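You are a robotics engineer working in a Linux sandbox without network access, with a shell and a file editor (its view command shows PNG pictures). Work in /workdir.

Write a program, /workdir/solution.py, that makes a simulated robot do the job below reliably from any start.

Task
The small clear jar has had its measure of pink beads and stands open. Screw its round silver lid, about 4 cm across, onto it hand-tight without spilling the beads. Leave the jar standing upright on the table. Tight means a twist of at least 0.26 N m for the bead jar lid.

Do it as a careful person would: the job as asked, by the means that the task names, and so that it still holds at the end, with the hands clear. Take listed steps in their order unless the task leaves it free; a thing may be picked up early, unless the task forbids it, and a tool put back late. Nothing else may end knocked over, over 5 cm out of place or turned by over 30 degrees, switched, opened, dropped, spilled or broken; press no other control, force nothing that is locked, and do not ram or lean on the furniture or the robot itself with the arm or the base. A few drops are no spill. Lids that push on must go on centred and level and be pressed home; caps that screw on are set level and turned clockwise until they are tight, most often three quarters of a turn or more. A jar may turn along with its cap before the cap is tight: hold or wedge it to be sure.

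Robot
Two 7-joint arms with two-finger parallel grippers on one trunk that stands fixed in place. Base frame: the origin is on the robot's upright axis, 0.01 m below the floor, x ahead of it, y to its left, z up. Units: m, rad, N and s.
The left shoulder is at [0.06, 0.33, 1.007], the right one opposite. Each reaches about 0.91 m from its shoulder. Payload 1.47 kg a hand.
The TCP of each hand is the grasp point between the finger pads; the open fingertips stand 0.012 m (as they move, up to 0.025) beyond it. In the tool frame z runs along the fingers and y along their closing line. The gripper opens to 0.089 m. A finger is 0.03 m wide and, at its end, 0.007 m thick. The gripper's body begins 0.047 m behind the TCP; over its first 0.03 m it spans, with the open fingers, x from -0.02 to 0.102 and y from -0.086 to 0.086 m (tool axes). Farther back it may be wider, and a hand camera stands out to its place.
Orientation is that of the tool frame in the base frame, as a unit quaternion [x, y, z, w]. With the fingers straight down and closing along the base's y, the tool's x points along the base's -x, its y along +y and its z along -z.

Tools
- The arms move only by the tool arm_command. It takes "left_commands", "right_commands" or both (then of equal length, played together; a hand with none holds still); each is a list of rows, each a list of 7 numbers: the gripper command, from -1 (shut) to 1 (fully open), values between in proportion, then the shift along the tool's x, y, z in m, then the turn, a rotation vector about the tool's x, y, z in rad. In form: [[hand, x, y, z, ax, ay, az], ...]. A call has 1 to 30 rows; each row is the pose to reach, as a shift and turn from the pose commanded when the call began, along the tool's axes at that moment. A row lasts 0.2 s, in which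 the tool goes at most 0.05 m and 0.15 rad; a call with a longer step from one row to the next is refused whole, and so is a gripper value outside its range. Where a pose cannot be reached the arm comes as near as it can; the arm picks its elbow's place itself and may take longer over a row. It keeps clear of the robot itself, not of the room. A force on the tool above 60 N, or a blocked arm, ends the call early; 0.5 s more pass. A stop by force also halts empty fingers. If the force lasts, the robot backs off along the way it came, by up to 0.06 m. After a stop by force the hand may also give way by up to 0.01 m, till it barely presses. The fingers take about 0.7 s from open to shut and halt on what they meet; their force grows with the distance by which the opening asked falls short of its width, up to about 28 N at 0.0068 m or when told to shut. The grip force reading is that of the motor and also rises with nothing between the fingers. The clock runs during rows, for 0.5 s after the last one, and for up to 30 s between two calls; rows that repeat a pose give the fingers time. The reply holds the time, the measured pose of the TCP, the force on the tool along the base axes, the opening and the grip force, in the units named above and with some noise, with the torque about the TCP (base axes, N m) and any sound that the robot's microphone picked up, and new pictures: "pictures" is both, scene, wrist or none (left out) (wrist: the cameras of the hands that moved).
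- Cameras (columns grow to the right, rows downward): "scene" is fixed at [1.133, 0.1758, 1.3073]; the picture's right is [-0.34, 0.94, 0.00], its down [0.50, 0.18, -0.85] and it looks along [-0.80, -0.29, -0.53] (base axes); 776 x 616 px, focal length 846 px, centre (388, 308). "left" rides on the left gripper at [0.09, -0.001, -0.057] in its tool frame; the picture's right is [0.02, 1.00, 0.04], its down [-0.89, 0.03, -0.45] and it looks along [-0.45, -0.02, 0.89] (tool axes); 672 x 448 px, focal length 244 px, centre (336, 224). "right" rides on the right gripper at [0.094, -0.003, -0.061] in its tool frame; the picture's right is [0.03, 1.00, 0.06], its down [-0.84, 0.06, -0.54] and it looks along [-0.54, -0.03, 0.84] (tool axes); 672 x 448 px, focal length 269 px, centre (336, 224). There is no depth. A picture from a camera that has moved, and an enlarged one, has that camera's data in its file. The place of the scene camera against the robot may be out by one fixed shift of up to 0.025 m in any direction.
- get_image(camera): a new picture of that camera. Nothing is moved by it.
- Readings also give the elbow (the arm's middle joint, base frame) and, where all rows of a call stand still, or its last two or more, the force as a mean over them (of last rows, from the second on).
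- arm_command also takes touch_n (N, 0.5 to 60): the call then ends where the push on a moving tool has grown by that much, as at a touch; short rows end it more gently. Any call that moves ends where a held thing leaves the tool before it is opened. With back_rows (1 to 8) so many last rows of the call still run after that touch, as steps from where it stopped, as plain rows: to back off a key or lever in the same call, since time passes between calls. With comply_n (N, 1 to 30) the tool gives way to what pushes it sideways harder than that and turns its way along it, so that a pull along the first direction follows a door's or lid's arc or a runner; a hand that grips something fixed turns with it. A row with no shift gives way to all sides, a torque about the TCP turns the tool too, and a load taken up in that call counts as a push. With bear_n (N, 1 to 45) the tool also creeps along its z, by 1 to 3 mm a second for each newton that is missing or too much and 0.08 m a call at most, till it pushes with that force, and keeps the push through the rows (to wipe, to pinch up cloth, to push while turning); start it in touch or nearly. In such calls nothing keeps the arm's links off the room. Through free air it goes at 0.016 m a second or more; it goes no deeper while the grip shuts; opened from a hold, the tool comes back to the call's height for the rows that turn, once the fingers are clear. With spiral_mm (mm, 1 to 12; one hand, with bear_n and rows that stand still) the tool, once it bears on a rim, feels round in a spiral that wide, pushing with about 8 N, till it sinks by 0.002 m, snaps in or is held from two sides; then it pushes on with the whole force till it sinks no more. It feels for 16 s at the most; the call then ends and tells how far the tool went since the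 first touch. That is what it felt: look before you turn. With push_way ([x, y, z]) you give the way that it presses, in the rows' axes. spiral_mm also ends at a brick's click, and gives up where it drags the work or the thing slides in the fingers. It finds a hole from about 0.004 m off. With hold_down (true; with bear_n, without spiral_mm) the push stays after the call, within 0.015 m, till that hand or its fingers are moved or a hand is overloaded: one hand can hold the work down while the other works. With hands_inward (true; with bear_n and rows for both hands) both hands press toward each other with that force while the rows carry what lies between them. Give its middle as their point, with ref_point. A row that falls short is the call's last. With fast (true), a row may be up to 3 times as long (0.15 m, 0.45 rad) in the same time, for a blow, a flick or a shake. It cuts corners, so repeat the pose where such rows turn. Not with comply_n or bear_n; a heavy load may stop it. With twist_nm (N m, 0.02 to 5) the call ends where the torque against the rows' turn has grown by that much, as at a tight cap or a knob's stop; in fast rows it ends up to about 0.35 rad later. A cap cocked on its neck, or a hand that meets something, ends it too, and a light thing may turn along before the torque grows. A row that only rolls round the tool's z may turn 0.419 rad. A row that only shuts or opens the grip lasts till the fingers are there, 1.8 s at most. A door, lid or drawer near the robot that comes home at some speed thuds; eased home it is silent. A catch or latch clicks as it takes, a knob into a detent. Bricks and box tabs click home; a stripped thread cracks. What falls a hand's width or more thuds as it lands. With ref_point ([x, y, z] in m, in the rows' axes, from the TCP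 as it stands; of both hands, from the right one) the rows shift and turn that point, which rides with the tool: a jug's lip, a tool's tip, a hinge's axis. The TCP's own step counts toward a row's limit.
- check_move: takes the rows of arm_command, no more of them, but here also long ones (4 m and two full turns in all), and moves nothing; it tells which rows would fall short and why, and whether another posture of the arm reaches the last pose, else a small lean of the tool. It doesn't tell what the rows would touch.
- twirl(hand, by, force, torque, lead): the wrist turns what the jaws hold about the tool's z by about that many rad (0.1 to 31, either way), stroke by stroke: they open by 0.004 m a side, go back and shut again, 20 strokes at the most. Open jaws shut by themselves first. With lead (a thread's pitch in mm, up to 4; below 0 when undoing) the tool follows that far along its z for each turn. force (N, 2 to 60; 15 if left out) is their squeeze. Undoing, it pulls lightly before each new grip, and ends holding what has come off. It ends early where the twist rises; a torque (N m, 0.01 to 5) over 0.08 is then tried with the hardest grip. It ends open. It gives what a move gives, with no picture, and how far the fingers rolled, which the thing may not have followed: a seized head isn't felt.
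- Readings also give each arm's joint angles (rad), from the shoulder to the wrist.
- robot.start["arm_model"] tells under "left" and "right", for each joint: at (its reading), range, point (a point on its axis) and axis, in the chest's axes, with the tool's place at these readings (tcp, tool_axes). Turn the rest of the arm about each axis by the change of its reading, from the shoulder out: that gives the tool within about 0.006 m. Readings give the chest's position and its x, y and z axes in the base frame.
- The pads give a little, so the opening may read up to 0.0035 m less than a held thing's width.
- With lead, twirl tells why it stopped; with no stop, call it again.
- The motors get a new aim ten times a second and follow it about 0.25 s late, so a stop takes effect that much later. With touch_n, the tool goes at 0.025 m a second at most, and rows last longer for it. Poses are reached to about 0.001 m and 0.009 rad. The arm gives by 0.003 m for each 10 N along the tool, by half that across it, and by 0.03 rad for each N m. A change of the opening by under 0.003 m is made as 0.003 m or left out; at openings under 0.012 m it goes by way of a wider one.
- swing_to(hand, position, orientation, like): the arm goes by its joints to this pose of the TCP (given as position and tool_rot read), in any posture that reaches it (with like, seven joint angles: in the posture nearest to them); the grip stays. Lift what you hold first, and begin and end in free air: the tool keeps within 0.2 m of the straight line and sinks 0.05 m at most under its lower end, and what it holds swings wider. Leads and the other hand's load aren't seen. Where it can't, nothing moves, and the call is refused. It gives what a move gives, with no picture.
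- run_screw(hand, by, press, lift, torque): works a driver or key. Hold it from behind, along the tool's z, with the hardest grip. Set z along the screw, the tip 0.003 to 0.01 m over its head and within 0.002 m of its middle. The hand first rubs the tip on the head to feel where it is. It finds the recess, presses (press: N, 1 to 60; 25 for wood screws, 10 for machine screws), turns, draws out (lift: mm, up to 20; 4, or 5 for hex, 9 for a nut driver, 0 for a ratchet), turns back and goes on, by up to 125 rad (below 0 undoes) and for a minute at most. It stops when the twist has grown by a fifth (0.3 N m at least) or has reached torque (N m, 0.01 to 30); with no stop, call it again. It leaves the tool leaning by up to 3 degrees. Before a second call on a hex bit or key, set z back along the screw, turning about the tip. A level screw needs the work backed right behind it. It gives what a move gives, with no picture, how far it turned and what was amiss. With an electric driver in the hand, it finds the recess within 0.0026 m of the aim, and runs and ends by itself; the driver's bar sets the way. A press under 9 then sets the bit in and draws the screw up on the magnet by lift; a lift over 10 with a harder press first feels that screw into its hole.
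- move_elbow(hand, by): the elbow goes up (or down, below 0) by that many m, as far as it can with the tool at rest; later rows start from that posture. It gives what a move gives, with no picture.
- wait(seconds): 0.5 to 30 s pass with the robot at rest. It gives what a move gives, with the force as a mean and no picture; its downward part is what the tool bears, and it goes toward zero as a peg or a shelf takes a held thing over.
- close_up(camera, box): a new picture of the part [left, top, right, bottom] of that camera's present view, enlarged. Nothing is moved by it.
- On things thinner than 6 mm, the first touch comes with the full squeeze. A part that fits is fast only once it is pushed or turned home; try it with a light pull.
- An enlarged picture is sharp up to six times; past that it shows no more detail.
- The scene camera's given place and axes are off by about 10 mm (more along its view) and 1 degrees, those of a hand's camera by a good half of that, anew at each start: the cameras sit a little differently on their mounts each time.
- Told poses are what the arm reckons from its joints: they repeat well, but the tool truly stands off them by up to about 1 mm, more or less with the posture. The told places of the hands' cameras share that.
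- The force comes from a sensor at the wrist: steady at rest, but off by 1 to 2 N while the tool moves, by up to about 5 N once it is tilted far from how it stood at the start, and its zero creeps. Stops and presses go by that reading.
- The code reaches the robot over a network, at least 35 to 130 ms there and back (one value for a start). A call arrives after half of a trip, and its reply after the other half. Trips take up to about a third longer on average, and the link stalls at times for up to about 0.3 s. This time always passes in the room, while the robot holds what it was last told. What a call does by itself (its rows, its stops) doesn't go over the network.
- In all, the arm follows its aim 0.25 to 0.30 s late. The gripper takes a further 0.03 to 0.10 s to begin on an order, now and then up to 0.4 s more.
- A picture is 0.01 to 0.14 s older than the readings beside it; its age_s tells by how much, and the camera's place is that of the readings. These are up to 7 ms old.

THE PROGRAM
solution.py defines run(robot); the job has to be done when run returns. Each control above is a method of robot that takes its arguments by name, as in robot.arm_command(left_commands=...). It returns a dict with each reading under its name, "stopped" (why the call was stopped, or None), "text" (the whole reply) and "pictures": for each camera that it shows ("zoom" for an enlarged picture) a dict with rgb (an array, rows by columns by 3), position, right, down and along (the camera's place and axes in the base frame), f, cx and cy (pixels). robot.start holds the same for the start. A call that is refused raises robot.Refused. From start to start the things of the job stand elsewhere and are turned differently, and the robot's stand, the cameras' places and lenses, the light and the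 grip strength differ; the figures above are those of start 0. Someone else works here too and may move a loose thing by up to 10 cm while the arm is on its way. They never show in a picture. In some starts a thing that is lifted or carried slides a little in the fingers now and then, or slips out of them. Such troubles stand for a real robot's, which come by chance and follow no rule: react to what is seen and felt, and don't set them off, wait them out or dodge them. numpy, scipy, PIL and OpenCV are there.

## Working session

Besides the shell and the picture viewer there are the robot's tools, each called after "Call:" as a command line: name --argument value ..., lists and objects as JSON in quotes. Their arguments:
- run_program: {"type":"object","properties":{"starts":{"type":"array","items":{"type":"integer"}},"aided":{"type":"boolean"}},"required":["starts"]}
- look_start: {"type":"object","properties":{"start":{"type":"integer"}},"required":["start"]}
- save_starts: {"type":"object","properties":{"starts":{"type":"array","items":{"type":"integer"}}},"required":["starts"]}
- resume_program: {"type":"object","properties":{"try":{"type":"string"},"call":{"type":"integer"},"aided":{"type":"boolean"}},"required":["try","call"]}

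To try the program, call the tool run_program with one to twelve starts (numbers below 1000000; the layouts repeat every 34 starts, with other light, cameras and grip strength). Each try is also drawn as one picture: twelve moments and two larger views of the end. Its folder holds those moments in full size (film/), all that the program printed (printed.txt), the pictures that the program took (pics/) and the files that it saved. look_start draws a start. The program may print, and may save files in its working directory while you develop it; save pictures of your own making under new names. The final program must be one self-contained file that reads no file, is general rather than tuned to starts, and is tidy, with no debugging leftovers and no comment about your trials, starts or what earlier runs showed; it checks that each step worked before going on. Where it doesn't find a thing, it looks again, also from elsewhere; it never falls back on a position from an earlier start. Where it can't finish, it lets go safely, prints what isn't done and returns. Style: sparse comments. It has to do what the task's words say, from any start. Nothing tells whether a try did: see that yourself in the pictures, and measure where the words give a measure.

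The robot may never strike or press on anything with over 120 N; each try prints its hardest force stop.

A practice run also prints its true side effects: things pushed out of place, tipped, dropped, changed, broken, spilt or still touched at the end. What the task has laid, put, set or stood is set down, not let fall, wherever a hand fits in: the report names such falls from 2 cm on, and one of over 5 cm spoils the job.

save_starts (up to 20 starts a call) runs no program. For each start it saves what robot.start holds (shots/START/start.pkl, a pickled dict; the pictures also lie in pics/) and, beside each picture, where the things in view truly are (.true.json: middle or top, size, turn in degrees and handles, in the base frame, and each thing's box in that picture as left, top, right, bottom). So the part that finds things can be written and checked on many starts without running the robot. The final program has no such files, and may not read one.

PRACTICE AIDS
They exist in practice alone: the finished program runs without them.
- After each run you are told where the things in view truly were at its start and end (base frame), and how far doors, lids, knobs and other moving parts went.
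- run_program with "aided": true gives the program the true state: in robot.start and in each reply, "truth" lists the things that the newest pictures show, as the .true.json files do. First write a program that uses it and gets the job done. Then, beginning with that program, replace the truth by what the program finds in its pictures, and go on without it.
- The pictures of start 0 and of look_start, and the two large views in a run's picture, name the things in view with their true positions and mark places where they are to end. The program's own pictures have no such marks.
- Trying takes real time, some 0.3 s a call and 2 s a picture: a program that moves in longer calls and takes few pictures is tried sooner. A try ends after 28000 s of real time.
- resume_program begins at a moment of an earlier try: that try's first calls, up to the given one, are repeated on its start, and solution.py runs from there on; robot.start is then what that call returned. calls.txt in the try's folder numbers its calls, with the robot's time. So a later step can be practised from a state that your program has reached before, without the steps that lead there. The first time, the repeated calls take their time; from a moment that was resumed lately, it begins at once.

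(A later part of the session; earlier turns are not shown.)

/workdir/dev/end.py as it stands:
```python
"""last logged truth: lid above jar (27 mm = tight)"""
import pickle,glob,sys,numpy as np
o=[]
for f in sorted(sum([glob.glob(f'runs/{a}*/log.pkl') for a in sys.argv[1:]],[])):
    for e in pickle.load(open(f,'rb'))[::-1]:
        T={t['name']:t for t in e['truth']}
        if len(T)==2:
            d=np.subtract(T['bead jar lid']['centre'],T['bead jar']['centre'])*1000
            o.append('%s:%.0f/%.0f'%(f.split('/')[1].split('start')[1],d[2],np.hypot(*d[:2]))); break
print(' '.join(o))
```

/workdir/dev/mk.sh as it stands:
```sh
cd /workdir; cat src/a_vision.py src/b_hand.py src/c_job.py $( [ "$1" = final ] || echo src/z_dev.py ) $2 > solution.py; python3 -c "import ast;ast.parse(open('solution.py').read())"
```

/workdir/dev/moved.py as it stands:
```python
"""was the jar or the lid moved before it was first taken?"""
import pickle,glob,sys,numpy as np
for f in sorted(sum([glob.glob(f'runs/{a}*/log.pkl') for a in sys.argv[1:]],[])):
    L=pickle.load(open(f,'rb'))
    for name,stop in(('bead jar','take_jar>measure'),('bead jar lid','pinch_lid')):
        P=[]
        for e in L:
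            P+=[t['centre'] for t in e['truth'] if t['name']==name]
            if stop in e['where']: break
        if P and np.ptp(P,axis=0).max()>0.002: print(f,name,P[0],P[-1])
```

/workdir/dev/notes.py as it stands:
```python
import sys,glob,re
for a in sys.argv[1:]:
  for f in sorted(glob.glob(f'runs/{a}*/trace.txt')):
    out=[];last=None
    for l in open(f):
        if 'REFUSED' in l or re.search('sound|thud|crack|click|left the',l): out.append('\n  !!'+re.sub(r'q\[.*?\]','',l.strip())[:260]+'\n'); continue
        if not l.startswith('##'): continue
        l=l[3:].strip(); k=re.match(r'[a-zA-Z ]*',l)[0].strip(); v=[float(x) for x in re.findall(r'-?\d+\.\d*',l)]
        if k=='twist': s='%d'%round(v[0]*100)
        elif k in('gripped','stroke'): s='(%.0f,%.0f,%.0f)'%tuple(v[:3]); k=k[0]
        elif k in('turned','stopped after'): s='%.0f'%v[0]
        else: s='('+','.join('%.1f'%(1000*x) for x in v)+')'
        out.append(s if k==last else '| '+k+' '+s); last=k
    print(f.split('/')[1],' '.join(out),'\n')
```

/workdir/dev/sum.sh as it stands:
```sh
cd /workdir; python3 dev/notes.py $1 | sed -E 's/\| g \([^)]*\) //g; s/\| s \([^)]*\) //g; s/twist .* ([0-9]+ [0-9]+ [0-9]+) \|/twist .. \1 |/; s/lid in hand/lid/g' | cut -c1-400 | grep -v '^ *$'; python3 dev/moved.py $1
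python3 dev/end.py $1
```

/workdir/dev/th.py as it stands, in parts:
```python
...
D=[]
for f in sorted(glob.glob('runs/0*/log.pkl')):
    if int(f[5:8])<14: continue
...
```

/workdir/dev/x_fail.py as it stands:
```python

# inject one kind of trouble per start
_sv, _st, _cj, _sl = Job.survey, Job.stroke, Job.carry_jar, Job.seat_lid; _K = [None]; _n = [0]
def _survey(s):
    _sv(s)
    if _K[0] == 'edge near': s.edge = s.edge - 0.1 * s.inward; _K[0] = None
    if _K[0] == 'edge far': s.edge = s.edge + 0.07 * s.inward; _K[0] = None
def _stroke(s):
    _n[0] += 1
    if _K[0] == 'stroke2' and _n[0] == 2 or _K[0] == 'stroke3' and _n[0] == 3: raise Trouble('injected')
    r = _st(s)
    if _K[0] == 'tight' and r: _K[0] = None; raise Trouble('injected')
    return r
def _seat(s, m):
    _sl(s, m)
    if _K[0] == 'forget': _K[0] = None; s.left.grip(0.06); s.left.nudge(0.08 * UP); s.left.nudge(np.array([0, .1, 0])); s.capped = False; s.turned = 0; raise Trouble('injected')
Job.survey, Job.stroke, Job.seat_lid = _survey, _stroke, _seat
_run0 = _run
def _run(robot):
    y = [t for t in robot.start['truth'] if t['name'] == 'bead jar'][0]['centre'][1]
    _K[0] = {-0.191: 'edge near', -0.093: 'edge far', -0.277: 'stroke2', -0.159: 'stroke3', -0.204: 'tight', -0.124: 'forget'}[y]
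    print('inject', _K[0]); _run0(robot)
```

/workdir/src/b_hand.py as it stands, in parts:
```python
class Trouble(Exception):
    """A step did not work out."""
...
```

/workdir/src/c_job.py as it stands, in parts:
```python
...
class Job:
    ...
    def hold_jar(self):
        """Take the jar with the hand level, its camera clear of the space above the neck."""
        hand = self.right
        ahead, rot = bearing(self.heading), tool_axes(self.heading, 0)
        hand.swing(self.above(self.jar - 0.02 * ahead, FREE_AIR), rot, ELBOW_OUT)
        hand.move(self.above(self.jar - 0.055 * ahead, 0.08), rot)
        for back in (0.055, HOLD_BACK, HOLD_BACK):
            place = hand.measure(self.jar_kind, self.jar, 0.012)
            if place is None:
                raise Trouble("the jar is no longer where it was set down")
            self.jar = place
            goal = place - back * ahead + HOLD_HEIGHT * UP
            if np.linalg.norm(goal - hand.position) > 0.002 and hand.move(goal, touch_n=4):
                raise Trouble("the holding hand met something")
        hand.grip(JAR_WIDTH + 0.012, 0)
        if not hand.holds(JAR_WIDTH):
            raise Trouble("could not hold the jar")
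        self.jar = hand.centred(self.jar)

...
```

```bash
cd /workdir && sh dev/sum.sh 026; grep -E 'regrip|clear_rim|hold_jar>grip' runs/026_start6/trace.txt | sed -E 's/q\[[^]]*\]//' | cut -c1-170 | head -12;  grep -A1 'hold_jar>measure' runs/026_start6/trace.txt | tail -2 | cut -c1-170
```

```text
026_start15 | lid (1.9,-0.2,-0.2) | touch (0.8,-0.2,0.3) (-0.6,0.1,4.7) | pull (1.7,-1.5) | stopped after 251 | twist .. 28 49 69 | turned 276 
026_start22 | lid (0.1,-1.1,1.7) | touch (-0.1,-0.3,4.4) | pull (1.9,-0.9) | stopped after 254 | twist .. 21 35 56 | turned 272 
026_start24 | lid (0.6,0.3,1.0) | touch (0.1,0.1,4.2) | pull (1.0,-1.0) | stopped after 270 | twist 29 48 54 | turned 273 
026_start26 | lid (2.1,0.3,0.4) | touch (0.0,-0.5,0.3) (-0.8,0.2,4.9) | pull (1.7,0.5) | stopped after 251 | twist .. 33 50 70 | turned 274 
026_start27 | lid (0.8,-0.2,0.8) | touch (0.0,-0.1,4.5) | pull (1.9,-4.4) | stopped after 269 | twist .. 44 49 72 | turned 279 
026_start6 | lid (0.2,0.4,0.1) | touch (-0.2,-0.2,4.2) | pull (2.0,-1.1) 
  !!114 let_go>release_lid>rise>move l t159.4 p[0.6009,-0.0726,0.8833] yaw71.4 F[0.5,0.0,-0.2] Tz0.0 g0.0  stopped in row 2 (left hand): the held thing left the tool; the commanded pose is now the measured one
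  !!146 let_go>release_lid>rise>move l t211.9 p[0.6014,-0.0743,0.8833] yaw71.6 F[0.0,-0.5,0.5] Tz0.01 g0.0  stopped in row 2 (left hand): the held thing left the tool; the commanded pose is now the measured one
  !!179 let_go>release_lid>rise>move l t267.1 p[0.6021,-0.0745,0.8843] yaw71.7 F[-0.2,-0.4,0.5] Tz0.01 g0.0  stopped in row 2 (left hand): the held thing left the tool; the commanded pose is now the measured one
  !!210 let_go>release_lid>rise>move l t320.9 p[0.601,-0.0736,0.8832] yaw71.4 F[-0.4,-0.1,0.2] Tz0.0 g0.0  stopped in row 2 (left hand): the held thing left the tool; the commanded pose is now the measured one
  !!240 let_go>release_lid>rise>move l t374.6 p[0.6004,-0.0728,0.8839] yaw71.6 F[-0.1,-0.4,0.3] Tz0.01 g0.0  stopped in row 2 (left hand): the held thing left the tool; the commanded pose is now the measured one
  !!271 let_go>release_lid>rise>move l t430.0 p[0.6004,-0.0722,0.8833] yaw71.6 F[-0.3,-0.1,0.5] Tz0.01 g0.0  stopped in row 2 (left hand): the held thing left the tool; the commanded pose is now the measured one
  !!302 let_go>release_lid>rise>move l t482.4 p[0.6,-0.0718,0.8835] yaw71.4 F[-0.2,-0.4,0.4] Tz0.01 g0.0  stopped in row 2 (left hand): the held thing left the tool; the commanded pose is now the measured one
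15:27/0 22:27/0 24:27/0 26:27/0 27:27/0 6:29/0
31 work>hold_jar>grip r t45.8 p[0.594,-0.1508,0.7975] yaw26.7 F[0.2,-0.1,-0.2] Tz0.01 g0.06  
32 work>hold_jar>grip r t47.4 p[0.594,-0.1508,0.7975] yaw26.7 F[0.0,-0.1,-0.1] Tz0.0 g0.0464  
106 work>hold_jar>grip r t145.0 p[0.5909,-0.079,0.7996] yaw26.7 F[-0.7,0.4,0.2] Tz-0.11 g0.0595  
107 work>hold_jar>grip r t146.6 p[0.5909,-0.0791,0.7996] yaw26.7 F[-0.5,0.3,0.0] Tz-0.09 g0.0461  
110 work>screw>stroke>regrip>grip l t154.1 p[0.6017,-0.0748,0.8837] yaw26.7 F[0.2,-0.2,0.3] Tz0.01 g0.052  
111 work>screw>stroke>regrip>move l t156.1 p[0.6015,-0.0746,0.8529] yaw71.4 F[0.5,-0.2,0.2] Tz0.01 g0.052  
112 work>screw>stroke>regrip>settle>nudge>move l t157.0 p[0.6011,-0.0738,0.854] yaw71.4 F[0.3,-0.2,0.3] Tz0.0 g0.052  
113 work>screw>stroke>regrip>grip l t158.5 p[0.6011,-0.074,0.8557] yaw71.3 F[-0.6,-0.4,4.3] Tz0.0 g0.0  
138 work>hold_jar>grip r t199.3 p[0.5916,-0.0795,0.7985] yaw26.7 F[-0.6,0.1,-0.3] Tz-0.07 g0.0595  
139 work>hold_jar>grip r t201.1 p[0.5916,-0.0796,0.7985] yaw26.7 F[-0.5,0.3,-0.2] Tz-0.09 g0.0461  
142 work>screw>stroke>regrip>grip l t207.0 p[0.601,-0.0737,0.8834] yaw26.6 F[0.4,-0.1,0.5] Tz0.01 g0.052  
143 work>screw>stroke>regrip>move l t208.9 p[0.6016,-0.0729,0.8538] yaw71.7 F[0.6,-0.5,0.9] Tz0.0 g0.052  
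293 work>hold_jar>measure>look>picture right jar [0.601, -0.073, 0.797] yaw -78.0 tilt 0 jar lid [0.601, -0.073, 0.826] yaw -87.0 tilt 0
   measure closed jar [ 0.5991 -0.0734  0.7715] -> [ 0.6007 -0.0727  0.7704]
```

```bash
cd /workdir && python3 - <<'E'
import pickle,glob,json
from collections import Counter
c=Counter(); seen=set()
for f in sorted(glob.glob('runs/0*/log.pkl')):
    if int(f[5:8])<11: continue
    st=f.split('start')[1]
    if st in seen: continue
    seen.add(st)
    for t in pickle.load(open(f,'rb'))[0]['truth']: c[t['name'],tuple(t['size'])]+=1
print(c)
p='/workdir/src/c_job.py'; s=open(p).read()
s=s.replace('''                raise Trouble("the jar is no longer where it was set down")
            self.jar = place
''','''                raise Trouble("the jar is no longer where it was set down")
            self.jar, self.table = place, place[2]
''')
open(p,'w').write(s)
E
sh dev/mk.sh dev dev/x_fail.py
```

```text
Counter({('bead jar', (0.048, 0.048, 0.058)): 72, ('bead jar lid', (0.04, 0.04, 0.011)): 72})
```

Call:
run_program --starts '[6]' --aided true

```text
start 6: the program ran to its end; ended at 241 s after 161 calls; force stops 0; side effects: none; picture: runs/027_start6/film.png
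truly, at the start (base frame, m): bead jar middle [0.71, -0.124, 0.797], turned -78.0 degrees; bead jar lid middle [0.7, -0.009, 0.773], turned -91.0 degrees
truly, at the end (base frame, m): bead jar middle [0.71, -0.123, 0.797], turned -86.0 degrees; bead jar lid middle [0.71, -0.123, 0.824], turned 47.0 degrees
truly, parts that move: blank kraft card cover turns from 0 (shut) to 110 (open) degrees: 23.4 at the start, 23.4 to 23.4 on the way, 23.4 at the end; striped card cover turns from 0 (shut) to 110 (open) degrees: 20.8 at the start, 20.8 to 20.8 on the way, 20.8 at the end; kraft greeting card cover turns from 0 (shut) to 110 (open) degrees: 50 at the start, 50 to 50 on the way, 50 at the end
inject forget
Setback: injected
```

```bash
cd /workdir && sh dev/mk.sh && cp -r src src_027 && rm -rf runs/00[3-9]_*/pics runs/01*/pics
```

```text
(no output)
```

Call:
run_program --starts '[121,78,102,103,104,105,106,107,108,109,110,111]' --aided true

```text
start 121: the program ran to its end; ended at 196 s after 131 calls; force stops 0; side effects: none; picture: runs/028_start121/film.png
truly, at the start (base frame, m): bead jar middle [0.569, -0.388, 0.792], turned -87.0 degrees; bead jar lid middle [0.727, -0.063, 0.768], turned -95.0 degrees
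truly, at the end (base frame, m): bead jar middle [0.569, -0.388, 0.792], turned -95.0 degrees; bead jar lid middle [0.569, -0.388, 0.819], turned 11.0 degrees
truly, parts that move: pink envelope flap turns from 180 (shut) to 10 (open) degrees: 172 at the start, 172 to 172 on the way, 172 at the end; striped card cover turns from 0 (shut) to 110 (open) degrees: 20.8 at the start, 20.8 to 20.8 on the way, 20.8 at the end; kraft greeting card cover turns from 0 (shut) to 110 (open) degrees: 50 at the start, 50 to 50 on the way, 50 at the end; blank kraft card cover turns from 0 (shut) to 110 (open) degrees: 23.2 at the start, 23.2 to 23.2 on the way, 23.2 at the end

start 78: the program ran to its end; ended at 175 s after 110 calls; force stops 0; side effects: none; picture: runs/028_start78/film.png
truly, at the start (base frame, m): bead jar middle [0.669, -0.247, 0.785], turned -148.0 degrees; bead jar lid middle [0.693, 0.037, 0.762], turned -92.0 degrees
truly, at the end (base frame, m): bead jar middle [0.671, -0.248, 0.785], turned -152.0 degrees; bead jar lid middle [0.671, -0.248, 0.812], turned 33.0 degrees
truly, parts that move: pink envelope flap turns from 180 (shut) to 10 (open) degrees: 172 at the start, 172 to 172 on the way, 172 at the end; striped card cover turns from 0 (shut) to 110 (open) degrees: 20.8 at the start, 20.8 to 20.8 on the way, 20.8 at the end; kraft greeting card cover turns from 0 (shut) to 110 (open) degrees: 50 at the start, 50 to 50 on the way, 50 at the end

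start 102: the program ran to its end; ended at 173 s after 112 calls; force stops 0; side effects: none; picture: runs/028_start102/film.png
truly, at the start (base frame, m): bead jar middle [0.744, -0.118, 0.799], turned 7.0 degrees; bead jar lid middle [0.704, 0.039, 0.775], turned -92.0 degrees; envelope middle [0.823, -0.505, 0.772], turned -65.0 degrees
truly, at the end (base frame, m): bead jar middle [0.744, -0.117, 0.799], turned 3.0 degrees
truly, parts that move: striped card cover turns from 0 (shut) to 110 (open) degrees: 20.8 at the start, 20.8 to 20.8 on the way, 20.8 at the end; kraft greeting card cover turns from 0 (shut) to 110 (open) degrees: 50 at the start, 50 to 50 on the way, 50 at the end

start 103: the program ran to its end; ended at 200 s after 135 calls; force stops 0; side effects: none; picture: runs/028_start103/film.png
truly, at the start (base frame, m): bead jar middle [0.599, 0.019, 0.787], turned 83.0 degrees; bead jar lid middle [0.708, 0.002, 0.764], turned -92.0 degrees; envelope middle [0.841, -0.53, 0.76], turned -110.0 degrees; word sticker middle [0.963, -0.299, 0.764], turned -179.0 degrees; word sticker middle [0.964, -0.286, 0.764], turned -179.0 degrees; word sticker middle [0.967, -0.274, 0.764], turned -179.0 degrees; word sticker middle [0.969, -0.311, 0.764], turned -179.0 degrees; word sticker middle [0.969, -0.324, 0.764], turned -179.0 degrees; word sticker middle [0.971, -0.336, 0.764], turned -179.0 degrees; pink envelope flap middle [0.874, -0.541, 0.765], turned to 172.0 degrees (shut 180.0, open 10.0)
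truly, at the end (base frame, m): bead jar middle [0.598, 0.019, 0.787], turned 79.0 degrees
truly, parts that move: pink envelope flap turns from 180 (shut) to 10 (open) degrees: 172 at the start, 172 to 172 on the way, 172 at the end; striped card cover turns from 0 (shut) to 110 (open) degrees: 20.8 at the start, 20.8 to 20.8 on the way, 20.8 at the end; kraft greeting card cover turns from 0 (shut) to 110 (open) degrees: 50 at the start, 50 to 50 on the way, 50 at the end

start 104: the program ran to its end; ended at 190 s after 122 calls; force stops 0; side effects: none; picture: runs/028_start104/film.png
truly, at the start (base frame, m): bead jar middle [0.768, -0.332, 0.786], turned -96.0 degrees; bead jar lid middle [0.671, 0.021, 0.763], turned -92.0 degrees
truly, at the end (base frame, m): bead jar middle [0.768, -0.331, 0.786], turned -100.0 degrees; bead jar lid middle [0.768, -0.331, 0.813], turned 27.0 degrees
truly, parts that move: striped card cover turns from 0 (shut) to 110 (open) degrees: 20.8 at the start, 20.8 to 20.8 on the way, 20.8 at the end; blank kraft card cover turns from 0 (shut) to 110 (open) degrees: 23.2 at the start, 23.2 to 23.2 on the way, 23.2 at the end; pink envelope flap turns from 180 (shut) to 10 (open) degrees: 172 at the start, 172 to 172 on the way, 172 at the end; kraft greeting card cover turns from 0 (shut) to 110 (open) degrees: 50 at the start, 50 to 50 on the way, 50 at the end

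start 105: the program ran to its end; ended at 280 s after 184 calls; force stops 0; side effects: none; picture: runs/028_start105/film.png
truly, at the start (base frame, m): bead jar middle [0.594, 0.084, 0.789], turned -154.0 degrees; bead jar lid middle [0.67, 0.138, 0.766], turned -84.0 degrees
truly, at the end (base frame, m): bead jar middle [0.594, 0.084, 0.789], turned -153.0 degrees; bead jar lid middle [0.594, 0.084, 0.816], turned 78.0 degrees
truly, parts that move: striped card cover turns from 0 (shut) to 110 (open) degrees: 20.8 at the start, 20.8 to 20.8 on the way, 20.8 at the end; pink envelope flap turns from 180 (shut) to 10 (open) degrees: 172 at the start, 172 to 172 on the way, 172 at the end; kraft greeting card cover turns from 0 (shut) to 110 (open) degrees: 50 at the start, 50 to 50 on the way, 50 at the end
Setback: the lid's thread did not catch

start 106: the program ran to its end; ended at 176 s after 107 calls; force stops 0; side effects: none; picture: runs/028_start106/film.png
truly, at the start (base frame, m): bead jar middle [0.723, -0.099, 0.792], turned 88.0 degrees; bead jar lid middle [0.679, 0.037, 0.769], turned -94.0 degrees
truly, at the end (base frame, m): bead jar middle [0.722, -0.098, 0.792], turned 86.0 degrees; envelope middle [0.763, -0.503, 0.765], turned -133.0 degrees
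truly, parts that move: striped card cover turns from 0 (shut) to 110 (open) degrees: 20.8 at the start, 20.8 to 20.8 on the way, 20.8 at the end

start 107: the program ran to its end; ended at 164 s after 107 calls; force stops 0; side effects: none; picture: runs/028_start107/film.png
truly, at the start (base frame, m): bead jar middle [0.622, -0.18, 0.798], turned 168.0 degrees; bead jar lid middle [0.706, 0.128, 0.775], turned -87.0 degrees
truly, at the end (base frame, m): bead jar middle [0.623, -0.182, 0.798], turned 159.0 degrees; bead jar lid middle [0.623, -0.182, 0.825], turned 33.0 degrees
truly, parts that move: pink envelope flap turns from 180 (shut) to 10 (open) degrees: 172 at the start, 172 to 172 on the way, 172 at the end; striped card cover turns from 0 (shut) to 110 (open) degrees: 20.8 at the start, 20.8 to 20.8 on the way, 20.8 at the end; kraft greeting card cover turns from 0 (shut) to 110 (open) degrees: 50 at the start, 50 to 50 on the way, 50 at the end

start 108: the program ran to its end; ended at 204 s after 147 calls; force stops 0; side effects: none; picture: runs/028_start108/film.png
truly, at the start (base frame, m): bead jar middle [0.71, -0.124, 0.797], turned -78.0 degrees; bead jar lid middle [0.7, -0.009, 0.773], turned -91.0 degrees
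truly, at the end (base frame, m): bead jar middle [0.71, -0.124, 0.797], turned -86.0 degrees; bead jar lid middle [0.71, -0.124, 0.824], turned 46.0 degrees
truly, parts that move: blank kraft card cover turns from 0 (shut) to 110 (open) degrees: 23.4 at the start, 23.4 to 23.4 on the way, 23.4 at the end; striped card cover turns from 0 (shut) to 110 (open) degrees: 20.8 at the start, 20.8 to 20.8 on the way, 20.8 at the end; kraft greeting card cover turns from 0 (shut) to 110 (open) degrees: 50 at the start, 50 to 50 on the way, 50 at the end

start 109: the program ran to its end; ended at 166 s after 108 calls; force stops 0; side effects: none; picture: runs/028_start109/film.png
truly, at the start (base frame, m): bead jar middle [0.571, -0.07, 0.779], turned -54.0 degrees; bead jar lid middle [0.637, 0.015, 0.756], turned -89.0 degrees
truly, at the end (base frame, m): bead jar middle [0.571, -0.068, 0.779], turned -53.0 degrees; card trimming middle [0.7, 0.548, 0.75], turned -78.0 degrees; bead jar lid middle [0.571, -0.068, 0.806], turned 60.0 degrees; blank kraft card cover middle [0.76, 0.484, 0.769], turned to 23.2 degrees (shut 0.0, open 110.0); blank kraft card middle [0.762, 0.481, 0.75], turned -57.0 degrees
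truly, parts that move: striped card cover turns from 0 (shut) to 110 (open) degrees: 20.8 at the start, 20.8 to 20.8 on the way, 20.8 at the end; blank kraft card cover turns from 0 (shut) to 110 (open) degrees: 23.2 at the start, 23.2 to 23.2 on the way, 23.2 at the end; kraft greeting card cover turns from 0 (shut) to 110 (open) degrees: 50 at the start, 50 to 50 on the way, 50 at the end

start 110: the program ran to its end; ended at 204 s after 131 calls; force stops 0; side effects: none; picture: runs/028_start110/film.png
truly, at the start (base frame, m): bead jar middle [0.626, -0.123, 0.797], turned -18.0 degrees
truly, at the end (base frame, m): bead jar middle [0.627, -0.123, 0.797], turned -23.0 degrees; bead jar lid middle [0.627, -0.123, 0.824], turned 47.0 degrees; envelope middle [0.749, -0.567, 0.77], turned -86.0 degrees
truly, parts that move: striped card cover turns from 0 (shut) to 110 (open) degrees: 20.8 at the start, 20.8 to 20.8 on the way, 20.8 at the end

start 111: the program ran to its end; ended at 175 s after 112 calls; force stops 0; side effects: none; picture: runs/028_start111/film.png
truly, at the start (base frame, m): bead jar middle [0.577, -0.022, 0.779], turned 113.0 degrees; bead jar lid middle [0.663, -0.034, 0.756], turned -96.0 degrees
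truly, at the end (base frame, m): bead jar middle [0.577, -0.022, 0.779], turned 108.0 degrees
truly, parts that move: blank kraft card cover turns from 0 (shut) to 110 (open) degrees: 23.3 at the start, 23.3 to 23.3 on the way, 23.3 at the end; striped card cover turns from 0 (shut) to 110 (open) degrees: 20.8 at the start, 20.8 to 20.8 on the way, 20.8 at the end; kraft greeting card cover turns from 0 (shut) to 110 (open) degrees: 50 at the start, 50 to 50 on the way, 50 at the end
```

```bash
cd /workdir && sh dev/sum.sh 028; grep -E 'seat_lid|bring_lid>measure|clear_rim' runs/028_start105/trace.txt | sed -E 's/q\[[^]]*\]//; s/work>//' | cut -c1-160 | head -16
```

```text
028_start102 | lid (-0.4,0.1,0.3) | touch (0.8,-0.3,4.9) | pull (1.9,-1.4) | stopped after 266 | twist 30 57 | turned 268 
028_start103 | lid (1.2,-0.4,0.1) | touch (0.8,-0.4,-0.1) (-1.1,0.1,4.5) | pull (2.8,-2.2) | stopped after 269 | twist 22 40 65 | turned 271 
028_start104 | lid (0.0,-0.0,0.0) | touch (0.6,-0.4,4.4) | pull (1.6,-4.7) | stopped after 259 | twist .. 41 51 60 | turned 274 
028_start105 | lid (1.0,-0.4,-1.8) | touch (1.0,0.4,2.7) | pull (6.9,-0.2) (7.2,0.4) | lid (0.2,-0.5,0.2) | touch (-0.3,-0.2,4.3) | pull (2.2,-2.1) | stopped after 266 | twist 31 58 | turned 268 
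028_start106 | lid (0.2,-0.2,0.3) | touch (0.3,-0.3,4.5) | pull (1.2,-0.2) | stopped after 269 | twist .. 24 46 61 | turned 273 
028_start107 | lid (0.8,-0.7,0.8) | touch (-0.2,-0.2,4.5) | pull (2.9,-2.1) | stopped after 267 | twist .. 18 34 56 | turned 272 
028_start108 | lid (0.6,-0.6,0.7) | touch (-0.3,0.1,4.5) | pull (1.9,-1.4) | stopped after 250 | twist .. 29 50 67 | turned 274 
028_start109 | lid (0.8,-0.2,0.9) | touch (-0.7,-0.1,4.3) | pull (2.4,-2.6) | stopped after 269 | twist 18 41 60 | turned 272 
028_start110 | lid (-0.5,-0.1,-0.9) | touch (0.6,-0.1,4.2) | pull (1.4,0.2) | stopped after 269 | twist 28 44 57 | turned 271 
028_start111 | lid (1.3,-0.3,0.1) | touch (-0.1,-0.0,4.5) | pull (1.4,-0.8) | stopped after 270 | twist .. 21 42 59 | turned 274 
028_start121 | lid (1.1,-0.2,1.1) | touch (0.6,-0.2,-0.1) (-0.5,0.6,4.5) | pull (1.4,0.0) | stopped after 268 | twist 26 45 72 | turned 271 
028_start78 | lid (1.3,0.8,1.1) | touch (-0.5,0.1,3.8) | pull (3.1,-3.3) | stopped after 271 | twist 30 44 69 | turned 273 
102:27/0 103:27/0 104:27/0 105:27/0 106:27/0 107:27/0 108:27/0 109:27/0 110:27/0 111:27/0 121:27/0 78:27/0
47 bring_lid>measure>look>picture right jar [0.596, -0.083, 0.789] yaw -165.0 tilt 0 jar lid [0.596, -0.084, 0.832] yaw -41.0 tilt 0
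48 seat_lid>move l t70.8 p[0.5971,-0.0829,0.8436] yaw29.0 F[-0.4,-0.5,-0.2] Tz0.0 g0.0399  
49 seat_lid>settle>nudge>move l t71.5 p[0.5972,-0.0827,0.8444] yaw29.1 F[0.0,-0.1,-0.1] Tz0.0 g0.0399  
50 seat_lid>settle>nudge>move l t72.3 p[0.5972,-0.0827,0.8442] yaw29.1 F[-0.2,0.0,-0.1] Tz0.0 g0.0399  
51 seat_lid>settle>nudge>move l t73.1 p[0.5966,-0.0817,0.8442] yaw29.1 F[-0.2,-0.2,0.1] Tz0.0 g0.0399  
52 seat_lid>settle>nudge>move l t73.9 p[0.5985,-0.082,0.8446] yaw29.1 F[0.1,-0.1,-0.2] Tz0.0 g0.0399  
53 seat_lid>nudge>move l t76.1 p[0.5982,-0.0821,0.8402] yaw29.0 F[0.0,0.2,0.8] Tz0.0 g0.0399  stopped in row 8 (left hand): the force on the tool changed by as 
54 seat_lid>nudge>move l t76.9 p[0.5983,-0.0823,0.8402] yaw29.1 F[-0.1,0.1,1.8] Tz0.01 g0.0399  
55 seat_lid>roll>move l t80.3 p[0.5978,-0.0824,0.8389] yaw-15.7 F[-0.2,-1.0,0.2] Tz0.01 g0.0399  
56 seat_lid>caught>move l t81.5 p[0.5971,-0.0822,0.8414] yaw-15.6 F[-0.1,0.0,0.0] Tz0.0 g0.0399  
57 seat_lid>caught>move l t83.5 p[0.5967,-0.0821,0.8483] yaw-15.6 F[-0.1,-0.3,-0.2] Tz0.0 g0.0399  
58 seat_lid>caught>move l t84.7 p[0.5974,-0.0827,0.8404] yaw-15.6 F[-0.6,0.3,2.5] Tz0.0 g0.0399  
59 let_go>release_lid>clear_rim>caught>move l t86.2 p[0.5969,-0.0822,0.843] yaw-15.6 F[0.0,0.0,-0.3] Tz0.0 g0.0399  
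60 let_go>release_lid>clear_rim>caught>move l t88.2 p[0.5968,-0.082,0.8502] yaw-15.6 F[0.4,0.0,0.4] Tz0.0 g0.0399  
61 let_go>release_lid>clear_rim>caught>move l t89.4 p[0.597,-0.0826,0.8407] yaw-15.6 F[0.1,-0.2,0.2] Tz0.01 g0.0399  
62 let_go>release_lid>clear_rim>move l t90.8 p[0.597,-0.0824,0.8693] yaw-15.6 F[0.0,0.1,0.2] Tz0.0 g0.0399  
```

```bash
cd /workdir && wc -l src/*.py && cat dev/mk.sh && cat src/a_vision.py
```

```text
  288 src/a_vision.py
  151 src/b_hand.py
  456 src/c_job.py
   45 src/z_dev.py
  940 total
cd /workdir; cat src/a_vision.py src/b_hand.py src/c_job.py $( [ "$1" = final ] || echo src/z_dev.py ) $2 > solution.py; python3 -c "import ast;ast.parse(open('solution.py').read())"
"""Screw the lid onto the bead jar.

The right hand slides the jar to near the table's front edge, where it can lie flat and hold
the jar out of the other hand's way. The left hand sets the lid on and turns it from above.
"""
from contextlib import suppress

import cv2
import numpy as np
from scipy.ndimage import map_coordinates
from scipy.optimize import least_squares
from scipy.spatial.transform import Rotation

UP = np.array([0.0, 0.0, 1.0])
OPEN = 0.089
FINGER_HALF = 0.015
DESK_HEIGHT = 0.76  # only sets the scale of the first search

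LID_WIDTH, LID_HEIGHT, LID_FACE_R = 0.040, 0.011, 0.0197
JAR_WIDTH, JAR_HEIGHT, CLOSED_HEIGHT = 0.048, 0.058, 0.0612
COLLAR_R, COLLAR_HEIGHT = 0.0203, 0.0452  # the bright ring under the jar's neck
BEAD_DEPTH = 0.022


def unit(v):
    return v / np.linalg.norm(v, axis=-1, keepdims=True)


def bearing(angle):
    return np.stack([np.cos(angle), np.sin(angle), np.zeros_like(angle)], -1)


def azimuth(v):
    return float(np.arctan2(v[1], v[0]))


def at_height(p, z):
    return np.array([p[0], p[1], z])


def apart(a, b):
    return float(np.hypot(a[0] - b[0], a[1] - b[1]))


def sample(image, uv):
    return map_coordinates(image, [uv[..., 1] - 0.5, uv[..., 0] - 0.5], order=1, mode="nearest")


def steepest(profiles, offsets):
    """Where each profile rises fastest, and how fast."""
    slope = np.gradient(profiles, offsets, axis=1)
    top = slope.max(1, keepdims=True)
    near = np.abs(np.arange(len(offsets)) - slope.argmax(1)[:, None]) < len(offsets) / 5
    weight = np.clip(slope - 0.5 * top, 0, None) * near + 1e-9
    return weight @ offsets / weight.sum(1), top[:, 0]


class View:
    """A picture with the place and axes of its camera."""

    def __init__(self, picture):
        self.rgb = np.asarray(picture["rgb"], np.float32)
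        self.place = np.array(picture["position"], float)
        self.axes = np.column_stack([picture[k] for k in ("right", "down", "along")])
        self.f = picture["f"]
        self.centre = np.array([picture["cx"], picture["cy"]])

    def pixel(self, points):
        v = (points - self.place) @ self.axes
        return self.centre + self.f * v[..., :2] / np.maximum(v[..., 2:], 1e-3)

    def flatten(self, middle, span, step):
        """The level plane through `middle` as a picture: rows run along x, columns along y."""
        ticks = np.arange(-span, span + step / 2, step)
        grid = middle + np.stack(np.meshgrid(ticks, ticks, [0.0], indexing="ij"), -1)[:, :, 0]
        uv = np.clip(self.pixel(grid) - 0.5, -9, 9999).astype(np.float32)
        blur = np.clip(0.4 * step * self.f / np.linalg.norm(middle - self.place), 0.5, 3)
        flat = cv2.remap(cv2.GaussianBlur(self.rgb, (0, 0), blur), uv, None, cv2.INTER_LINEAR,
                         borderMode=cv2.BORDER_REPLICATE)
        seen = ((uv > 0) & (uv < np.array(self.rgb.shape[1::-1]) - 1)).all(-1)
        return flat, seen, grid

    def colours(self, points):
        uv = self.pixel(points).reshape(-1, 2)
        return np.stack([sample(self.rgb[..., k], uv) for k in range(3)], -1)


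def finger_outline(gap):
    """Points on the open fingers' silhouette, with their tangents and outward ways (tool axes)."""
    tip, pad = 0.0127, FINGER_HALF
    rows = []
    for side in (-1, 1):
        inner, outer = side * gap / 2, side * (gap / 2 + 0.007)
        for a, b, out, count in (
                ((-pad, inner, tip - 0.022), (-pad, inner, tip - 0.004), (-1, -side, 0), 10),
                ((-0.011, inner, tip - 0.0002), (0.011, inner, tip - 0.0002), (0, -side, 1), 12),
                ((0.0145, inner + side * 0.003, tip - 0.0005),
                 (0.0145, outer - side * 0.001, tip - 0.0005), (1, 0, 1), 5),
                ((FINGER_HALF, outer, tip - 0.011), (FINGER_HALF, outer, tip - 0.003), (1, side, 0), 8)):
            rows += [(p, np.subtract(b, a), out) for p in np.linspace(a, b, count)]
    return np.array(rows, float).transpose(1, 0, 2)


def mount_error(view, tcp, rot, gap):
    """Shift and turn (camera axes) that lay a hand camera's picture onto its own fingers.

    Also tells the share of the outline that fits.
    """
    points, tangent, outward = finger_outline(gap) @ rot.T @ view.axes
    points += (tcp - view.place) @ view.axes
    sight = unit(points.mean(0))

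    def turn(roll):
        return Rotation.from_rotvec(roll * sight).as_matrix()

    def pixel(where, roll=0.0):
        v = where @ turn(roll)
        return view.centre + view.f * v[..., :2] / v[..., 2:]

    normal = unit(pixel(points + 0.01 * tangent) - pixel(points))[:, ::-1] * [-1, 1]
    normal *= np.sign(((pixel(points + 1e-4 * outward) - pixel(points)) * normal).sum(1))[:, None]
    px = view.f / 250
    light = cv2.GaussianBlur(view.rgb.max(2), (0, 0), 0.8)
    soft = cv2.GaussianBlur(np.log(light + 10), (0, 0), px)
    error = np.zeros(4)
    for span, step, roll_step, reach in ((0.016, 0.0016, 0.02, 5 * px), (0.003, 0.0005, 0.012, 2 * px)):
        ticks = np.arange(-span, span + step / 2, step)
        shifts = error[:3] + np.stack(np.meshgrid(ticks, ticks, 2.2 * ticks), -1).reshape(-1, 1, 3)
        rolls = error[3] + roll_step * np.arange(-2, 3)
        scores = []
        for roll in rolls:
            uv = pixel(points - shifts, roll)
            contrast = sample(soft, uv + reach * normal) - sample(soft, uv - reach * normal)
            each = np.clip(contrast, -0.2, 0.6).reshape(len(shifts), 2, -1).mean(2)
            scores.append(each.min(1) + each.mean(1))
        k, n = np.unravel_index(np.argmax(scores), np.shape(scores))
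        error = np.r_[shifts[n, 0], rolls[k]]
    offsets = np.arange(-3, 3.01, 0.1) * px
    for _ in range(3):
        uv = pixel(points - error[:3], error[3])
        found, _ = steepest(sample(light, uv[:, None] + offsets[:, None] * normal[:, None]), offsets)
        edge = uv + found[:, None] * normal
        fit = least_squares(lambda e: ((pixel(points - e[:3], e[3]) - edge) * normal).sum(1) / (0.4 * px),
                            error, loss="soft_l1", x_scale=0.001)
        error = fit.x
    return error[:3], turn(error[3]), float(np.mean(np.abs(fit.fun) < 1.5))


def paleness(rgb):
    return np.log(rgb.min(-1) + 12)


def peaks(score, grid, least, count):
    score, found = score.copy(), []
    while len(found) < count and score.max() > least:
        found.append(np.unravel_index(score.argmax(), score.shape))
        score[np.linalg.norm(grid - grid[found[-1]], axis=-1) < 0.03] = 0
    return found


def pale_circles(view, middle, span, radius, step, scales, count):
    """The best pale round shapes in the level plane through `middle`, as (centre, radius)."""
    flat, seen, grid = view.flatten(middle, span + 1.3 * radius, step)
    gx, gy = np.gradient(cv2.GaussianBlur(paleness(flat), (0, 0), 1.0))
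    size = np.hypot(gx, gy) + 0.05
    gx, gy = gx * seen / size, gy * seen / size
    scores = []
    for scale in scales:
        r = radius * scale / step
        dx, dy = np.mgrid[-int(r) - 2:int(r) + 3, -int(r) - 2:int(r) + 3]
        band = np.exp(-(np.hypot(dx, dy) - r) ** 2)
        band /= -r * band.sum()
        scores.append(cv2.filter2D(gx, -1, band * dx) + cv2.filter2D(gy, -1, band * dy))
    best, which = np.max(scores, 0), np.argmax(scores, 0)
    best[np.abs(grid - middle).max(-1) > span] = 0
    return [(grid[peak], radius * scales[which[peak]]) for peak in peaks(best, grid, 0.12, count)]


def trace_circle(view, centre, radius):
    """Refine a level circle on its edge; also tells the share of the edge that was seen."""
    rays = bearing(np.linspace(0, 2 * np.pi, 120, endpoint=False))
    pale = np.sqrt(cv2.GaussianBlur(view.rgb, (0, 0), 1.0).min(-1) + 5)
    grain = max(0.0002, 0.7 * np.linalg.norm(centre - view.place) / view.f)
    for width in (0.0016, 0.0010):
        offsets = np.linspace(1, -1, 41) * (width + 2 * grain)
        points = centre + (radius + offsets)[:, None] * rays[:, None]
        found, slope = steepest(sample(pale, view.pixel(points)), -offsets)
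        edge = (centre + (radius - found)[:, None] * rays)[:, :2]
        weight = np.clip(slope / (np.percentile(slope, 60) + 1e-6), 0.05, 1)
        fit = least_squares(
            lambda c: weight * (np.linalg.norm(edge - c[:2], axis=1) - c[2]) / grain,
            [centre[0], centre[1], radius], loss="cauchy", x_scale=0.001)
        centre, radius = at_height(fit.x, centre[2]), fit.x[2]
    return centre, radius, float(np.mean((np.abs(fit.fun) < 2 * weight) & (weight > 0.2)))


def disc(centre, radius):
    k = np.arange(300) + 0.5
    return centre + radius * np.sqrt(k / 300)[:, None] * bearing(2.4 * k)


def roughness(view, points):
    here = np.log(view.colours(points).sum(1) + 30)
    around = [np.log(view.colours(points + 0.003 * bearing(a * np.pi / 2)).sum(1) + 30) for a in range(4)]
    return float(np.median(np.abs(here - np.mean(around, 0))))


def is_lid(view, top):
    face = disc(top, 0.013)
    colour = np.median(view.colours(face), 0)
    return roughness(view, face) < 0.05 and colour.min() > 0.55 * colour.max()


def is_upturned(view, lid):
    """A lid on its back shows its inner wall where the top is smooth."""
    rays = bearing(np.linspace(0, 2 * np.pi, 60, endpoint=False))
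    points = lid + LID_HEIGHT * UP + np.linspace(0.010, 0.0182, 12)[:, None] * rays[:, None]
    light = sample(np.log(cv2.GaussianBlur(view.rgb.sum(2), (0, 0), 1.5) + 30), view.pixel(points))
    return np.median(np.abs(np.diff(light, 2, axis=1)).max(1)) > 0.1


def is_jar(view, collar):
    beads = disc(collar - BEAD_DEPTH * UP, 0.013)
    red, green, blue = view.colours(beads).T
    return roughness(view, beads) > 0.03 and np.mean((red > 1.1 * green) & (blue > 0.8 * green)) > 0.25


# Each thing is known by a pale level circle: its radius, its height, and a test of what it encloses.
CIRCLES = {
    "lid": (LID_FACE_R, LID_HEIGHT, is_lid),
    "open jar": (COLLAR_R, COLLAR_HEIGHT, is_jar),
    "closed jar": (LID_FACE_R, CLOSED_HEIGHT, is_lid),
}


def pink_spots(view, middle, span, count):
    """Centres of jar-sized patches that are pinker than all their surroundings."""
    step = 0.002
    flat, seen, grid = view.flatten(middle, span, step)
    red, green, blue = np.moveaxis(np.log(flat + 25), -1, 0)
    pink = cv2.GaussianBlur(np.minimum(blue - green, red - green), (0, 0), 0.007 / step)
    ring = np.rint(0.045 / step * bearing(np.arange(12) * np.pi / 6)[:, :2]).astype(int)
    around = np.sort([np.roll(pink, tuple(shift), (0, 1)) for shift in ring], 0)[-3]
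    return [grid[peak] for peak in peaks((pink - around) * seen, grid, 0.05, count)]


def candidates(view, thing, middle, span):
    """Rough places where the thing may stand on the plane through `middle`, the likeliest first."""
    radius, height, likely = CIRCLES[thing]
    if thing == "open jar":
        places = [spot + BEAD_DEPTH * UP for spot in pink_spots(view, middle + (height - BEAD_DEPTH) * UP, span, 8)]
    else:
        places = [c for c, _ in pale_circles(view, middle + height * UP, span, radius, 0.002, (0.9, 1.0, 1.1), 8)]
    return [place - height * UP for place in places if likely(view, place)]


def measure(view, thing, guess, span, least_seen=0.5):
    """The middle of the thing's foot near `guess`, or None; its apparent size gives its distance."""
    radius, height, likely = CIRCLES[thing]
    for circle in pale_circles(view, guess + height * UP, span, radius, 0.0005, np.arange(0.84, 1.17, 0.02), 2):
        centre, seen_radius, seen_share = trace_circle(view, *circle)
        centre = view.place + (centre - view.place) * radius / seen_radius
        if seen_share > least_seen and likely(view, centre):
            return centre - height * UP
    return None


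def front_edge(views, middle):
    """The table's edge near `middle` as a point and the way inward, or None unless the views agree on one line."""
    slopes = np.arange(-0.3, 0.301, 0.005)
    scores = []
    for view in views:
        flat, seen, grid = view.flatten(middle, 0.42, 0.002)
        red, green, blue = np.moveaxis(np.log(cv2.GaussianBlur(flat, (0, 0), 1.2) + 12), -1, 0)
        tint = np.stack([0.5 * green, 2 * (red - green), green - blue], -1)
        seen = cv2.erode((seen & (flat.max(-1) > 55)).astype(np.float32), np.ones((7, 7)), borderValue=0)
        change = np.clip(np.roll(tint, -2, 0) - np.roll(tint, 2, 0), -0.4, 0.4) * seen[..., None]
        stack, n = np.dstack([change, seen]), len(seen)
        sums = np.array([cv2.warpAffine(stack, np.array([[1, 0, 0], [-s, 1, s * (n - 1) / 2]]), (n, n)).sum(1)
                         for s in slopes])
        score = np.linalg.norm(sums[..., :3], axis=-1) / (sums[..., 3] + 40)
        scores.append(0.1 * score + cv2.dilate(score, np.ones((7, 7))))
    points = grid[:, n // 2]
    both = np.prod(scores, 0) * (np.abs(points[:, 0] - middle[0]) < 0.17)
    k, row = np.unravel_index(both.argmax(), both.shape)
    if both[k, row] <= 2 * both[:, np.abs(points[:, 0] - points[row, 0]) > 0.04].max():
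        return None
    return points[row], unit(np.array([1.0, -slopes[k], 0.0]))
```

```bash
cd /workdir && cat src/b_hand.py
```

```text
class Trouble(Exception):
    """A step did not work out."""


def tool_axes(heading, pitch):
    """Fingers along `heading`, pitched down by `pitch` degrees, the camera above or ahead."""
    ahead, pitch = bearing(heading), np.radians(pitch)
    z = ahead * np.cos(pitch) - UP * np.sin(pitch)
    x = ahead * np.sin(pitch) + UP * np.cos(pitch)
    return np.column_stack([x, np.cross(z, x), z])


def tip_length(opening):
    return float(np.interp(opening, [0.040, 0.048, 0.055, 0.070, OPEN], [0.0247, 0.0237, 0.0227, 0.019, 0.0127]))


class Hand:
    """One arm with its gripper and camera; `readings` is shared between the two."""

    def __init__(self, robot, side, readings):
        self.robot, self.side, self.readings = robot, side, readings
        self.shoulder = np.add(readings["chest position"], readings["arm_model"][side]["point"][0])
        self.opening = OPEN
        self.aim = (self.position, self.rot)
        self.camera = View(readings["pictures"][side])
        self.mount = (self.rot.T @ (self.camera.place - self.position), self.rot.T @ self.camera.axes)
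        self.shift, self.turn, self.fit = np.zeros(3), np.eye(3), 0.0

    def reading(self, name):
        return np.array(self.readings[f"{self.side}_{name}"], float)

    @property
    def position(self):
        return self.reading("position")

    @property
    def rot(self):
        return Rotation.from_quat(self.reading("tool_rot")).as_matrix()

    @property
    def force(self):
        return self.reading("force")

    @property
    def twist(self):
        return float(self.reading("wrist_torque")[2])

    @property
    def gap(self):
        return float(self.reading("finger_gap"))

    @property
    def loaded(self):
        return self.opening == 0 and self.gap > 0.008

    def holds(self, width):
        return self.opening == 0 and abs(self.gap - width) < 0.1 * width

    def centred(self, point):
        """Where the closing fingers push a point."""
        across = self.rot[:, 1]
        return point - across * ((point - self.position) @ across)

    def reaches(self, tcp, pitch, spare=0.02):
        pitch = np.radians(pitch)
        out = apart(tcp, self.shoulder) - 0.247 * np.cos(pitch) - 0.076 * np.sin(pitch)
        up = tcp[2] - self.shoulder[2] + 0.247 * np.sin(pitch) - 0.076 * np.cos(pitch)
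        return np.hypot(out, up) < 0.648 - spare

    def move(self, position=None, rot=None, speed=0.2, spin=0.7, rest=0, **options):
        """Go straight to a pose. Returns why the arm stopped early, or None."""
        position = self.aim[0] if position is None else np.array(position, float)
        rot = self.aim[1] if rot is None else rot
        while True:
            start, axes = self.aim
            shift, turn = axes.T @ (position - start), Rotation.from_matrix(axes.T @ rot).as_rotvec()
            count = int(5 * max(np.linalg.norm(shift) / speed, np.linalg.norm(turn) / spin)) + 1
            parts = np.minimum(np.arange(1, count + rest + 1) / count, 1)[:30]
            rows = [[2 * self.opening / OPEN - 1, *(part * shift).tolist(), *(part * turn).tolist()] for part in parts]
            reply = self.robot.arm_command(**{f"{self.side}_commands": rows}, **options)
            self.readings.update(reply)
            self.aim = (start + parts[-1] * axes @ shift, axes @ Rotation.from_rotvec(parts[-1] * turn).as_matrix())
            if reply["stopped"] or "bear_n" in options:
                self.aim = (self.position, self.rot)
                return reply["stopped"]
            if np.linalg.norm(self.aim[0] - self.position) > 0.008 or np.abs(self.aim[1] - self.rot).max() > 0.07:
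                self.aim = (self.position, self.rot)
                raise Trouble(f"the {self.side} arm fell short")
            if parts[-1] == 1:
                return None

    def nudge(self, shift, **options):
        return self.move(self.aim[0] + shift, **options)

    def roll(self, angle, **options):
        return self.move(rot=self.aim[1] @ Rotation.from_rotvec(angle * UP).as_matrix(), **options)

    def settle(self, within):
        """Take out what is left between the measured pose and the wanted one."""
        position, rot = self.aim
        for _ in range(4):
            if np.linalg.norm(position - self.position) < within:
                break
            self.nudge(0.7 * (position - self.position), speed=0.02)
        self.aim = (position, rot)

    def swing(self, position, rot, like):
        for higher in (0.0, 0.015, 0.03):
            with suppress(self.robot.Refused):
                self.readings.update(self.robot.swing_to(
                    hand=self.side, position=(position + higher * UP).tolist(),
                    orientation=Rotation.from_matrix(rot).as_quat().tolist(), like=like))
                self.aim = (self.position, self.rot)
                return
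        raise Trouble(f"the {self.side} arm finds no way")

    def grip(self, *openings):
        for self.opening in openings:
            row = [2 * self.opening / OPEN - 1] + [0] * 6
            self.readings.update(self.robot.arm_command(**{f"{self.side}_commands": [row]}))
            if self.readings["stopped"]:
                self.aim = (self.position, self.rot)

    def picture(self, around=None, span=0.04):
        """What the camera sees now, as told: all of it, or enlarged around a point."""
        if around is None:
            return View(self.robot.get_image(camera=self.side)["pictures"][self.side])
        self.camera.axes = self.rot @ self.mount[1]
        self.camera.place = self.position + self.rot @ self.mount[0] + self.camera.axes @ self.shift
        size = np.array(self.camera.rgb.shape[1::-1])
        corners = self.camera.pixel(around + span * bearing(np.arange(8) * np.pi / 4))
        part = size * np.clip((np.ptp(corners, axis=0) / size).max(), 1 / 5, 1)
        corner = np.clip((corners.min(0) + corners.max(0) - part) / 2, 0, size - part)
        box = [int(v) for v in (*corner, *(corner + part))]
        return View(self.robot.close_up(camera=self.side, box=box)["pictures"]["zoom"])

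    def look(self, around=None, span=0.04):
        view = self.picture(around, span)
        view.place, view.axes = view.place + view.axes @ self.shift, view.axes @ self.turn
        return view

    def measure(self, thing, guess, span, **options):
        return measure(self.look(guess + CIRCLES[thing][1] * UP, 0.025 + span), thing, guess, span, **options)

    def calibrate(self, view):
        """Find how the camera really sits from a picture of the open fingers."""
        shift, turn, fit = mount_error(view, self.position, self.rot, self.gap)
        if fit > self.fit:
            self.shift, self.turn, self.fit = shift, turn, fit
```

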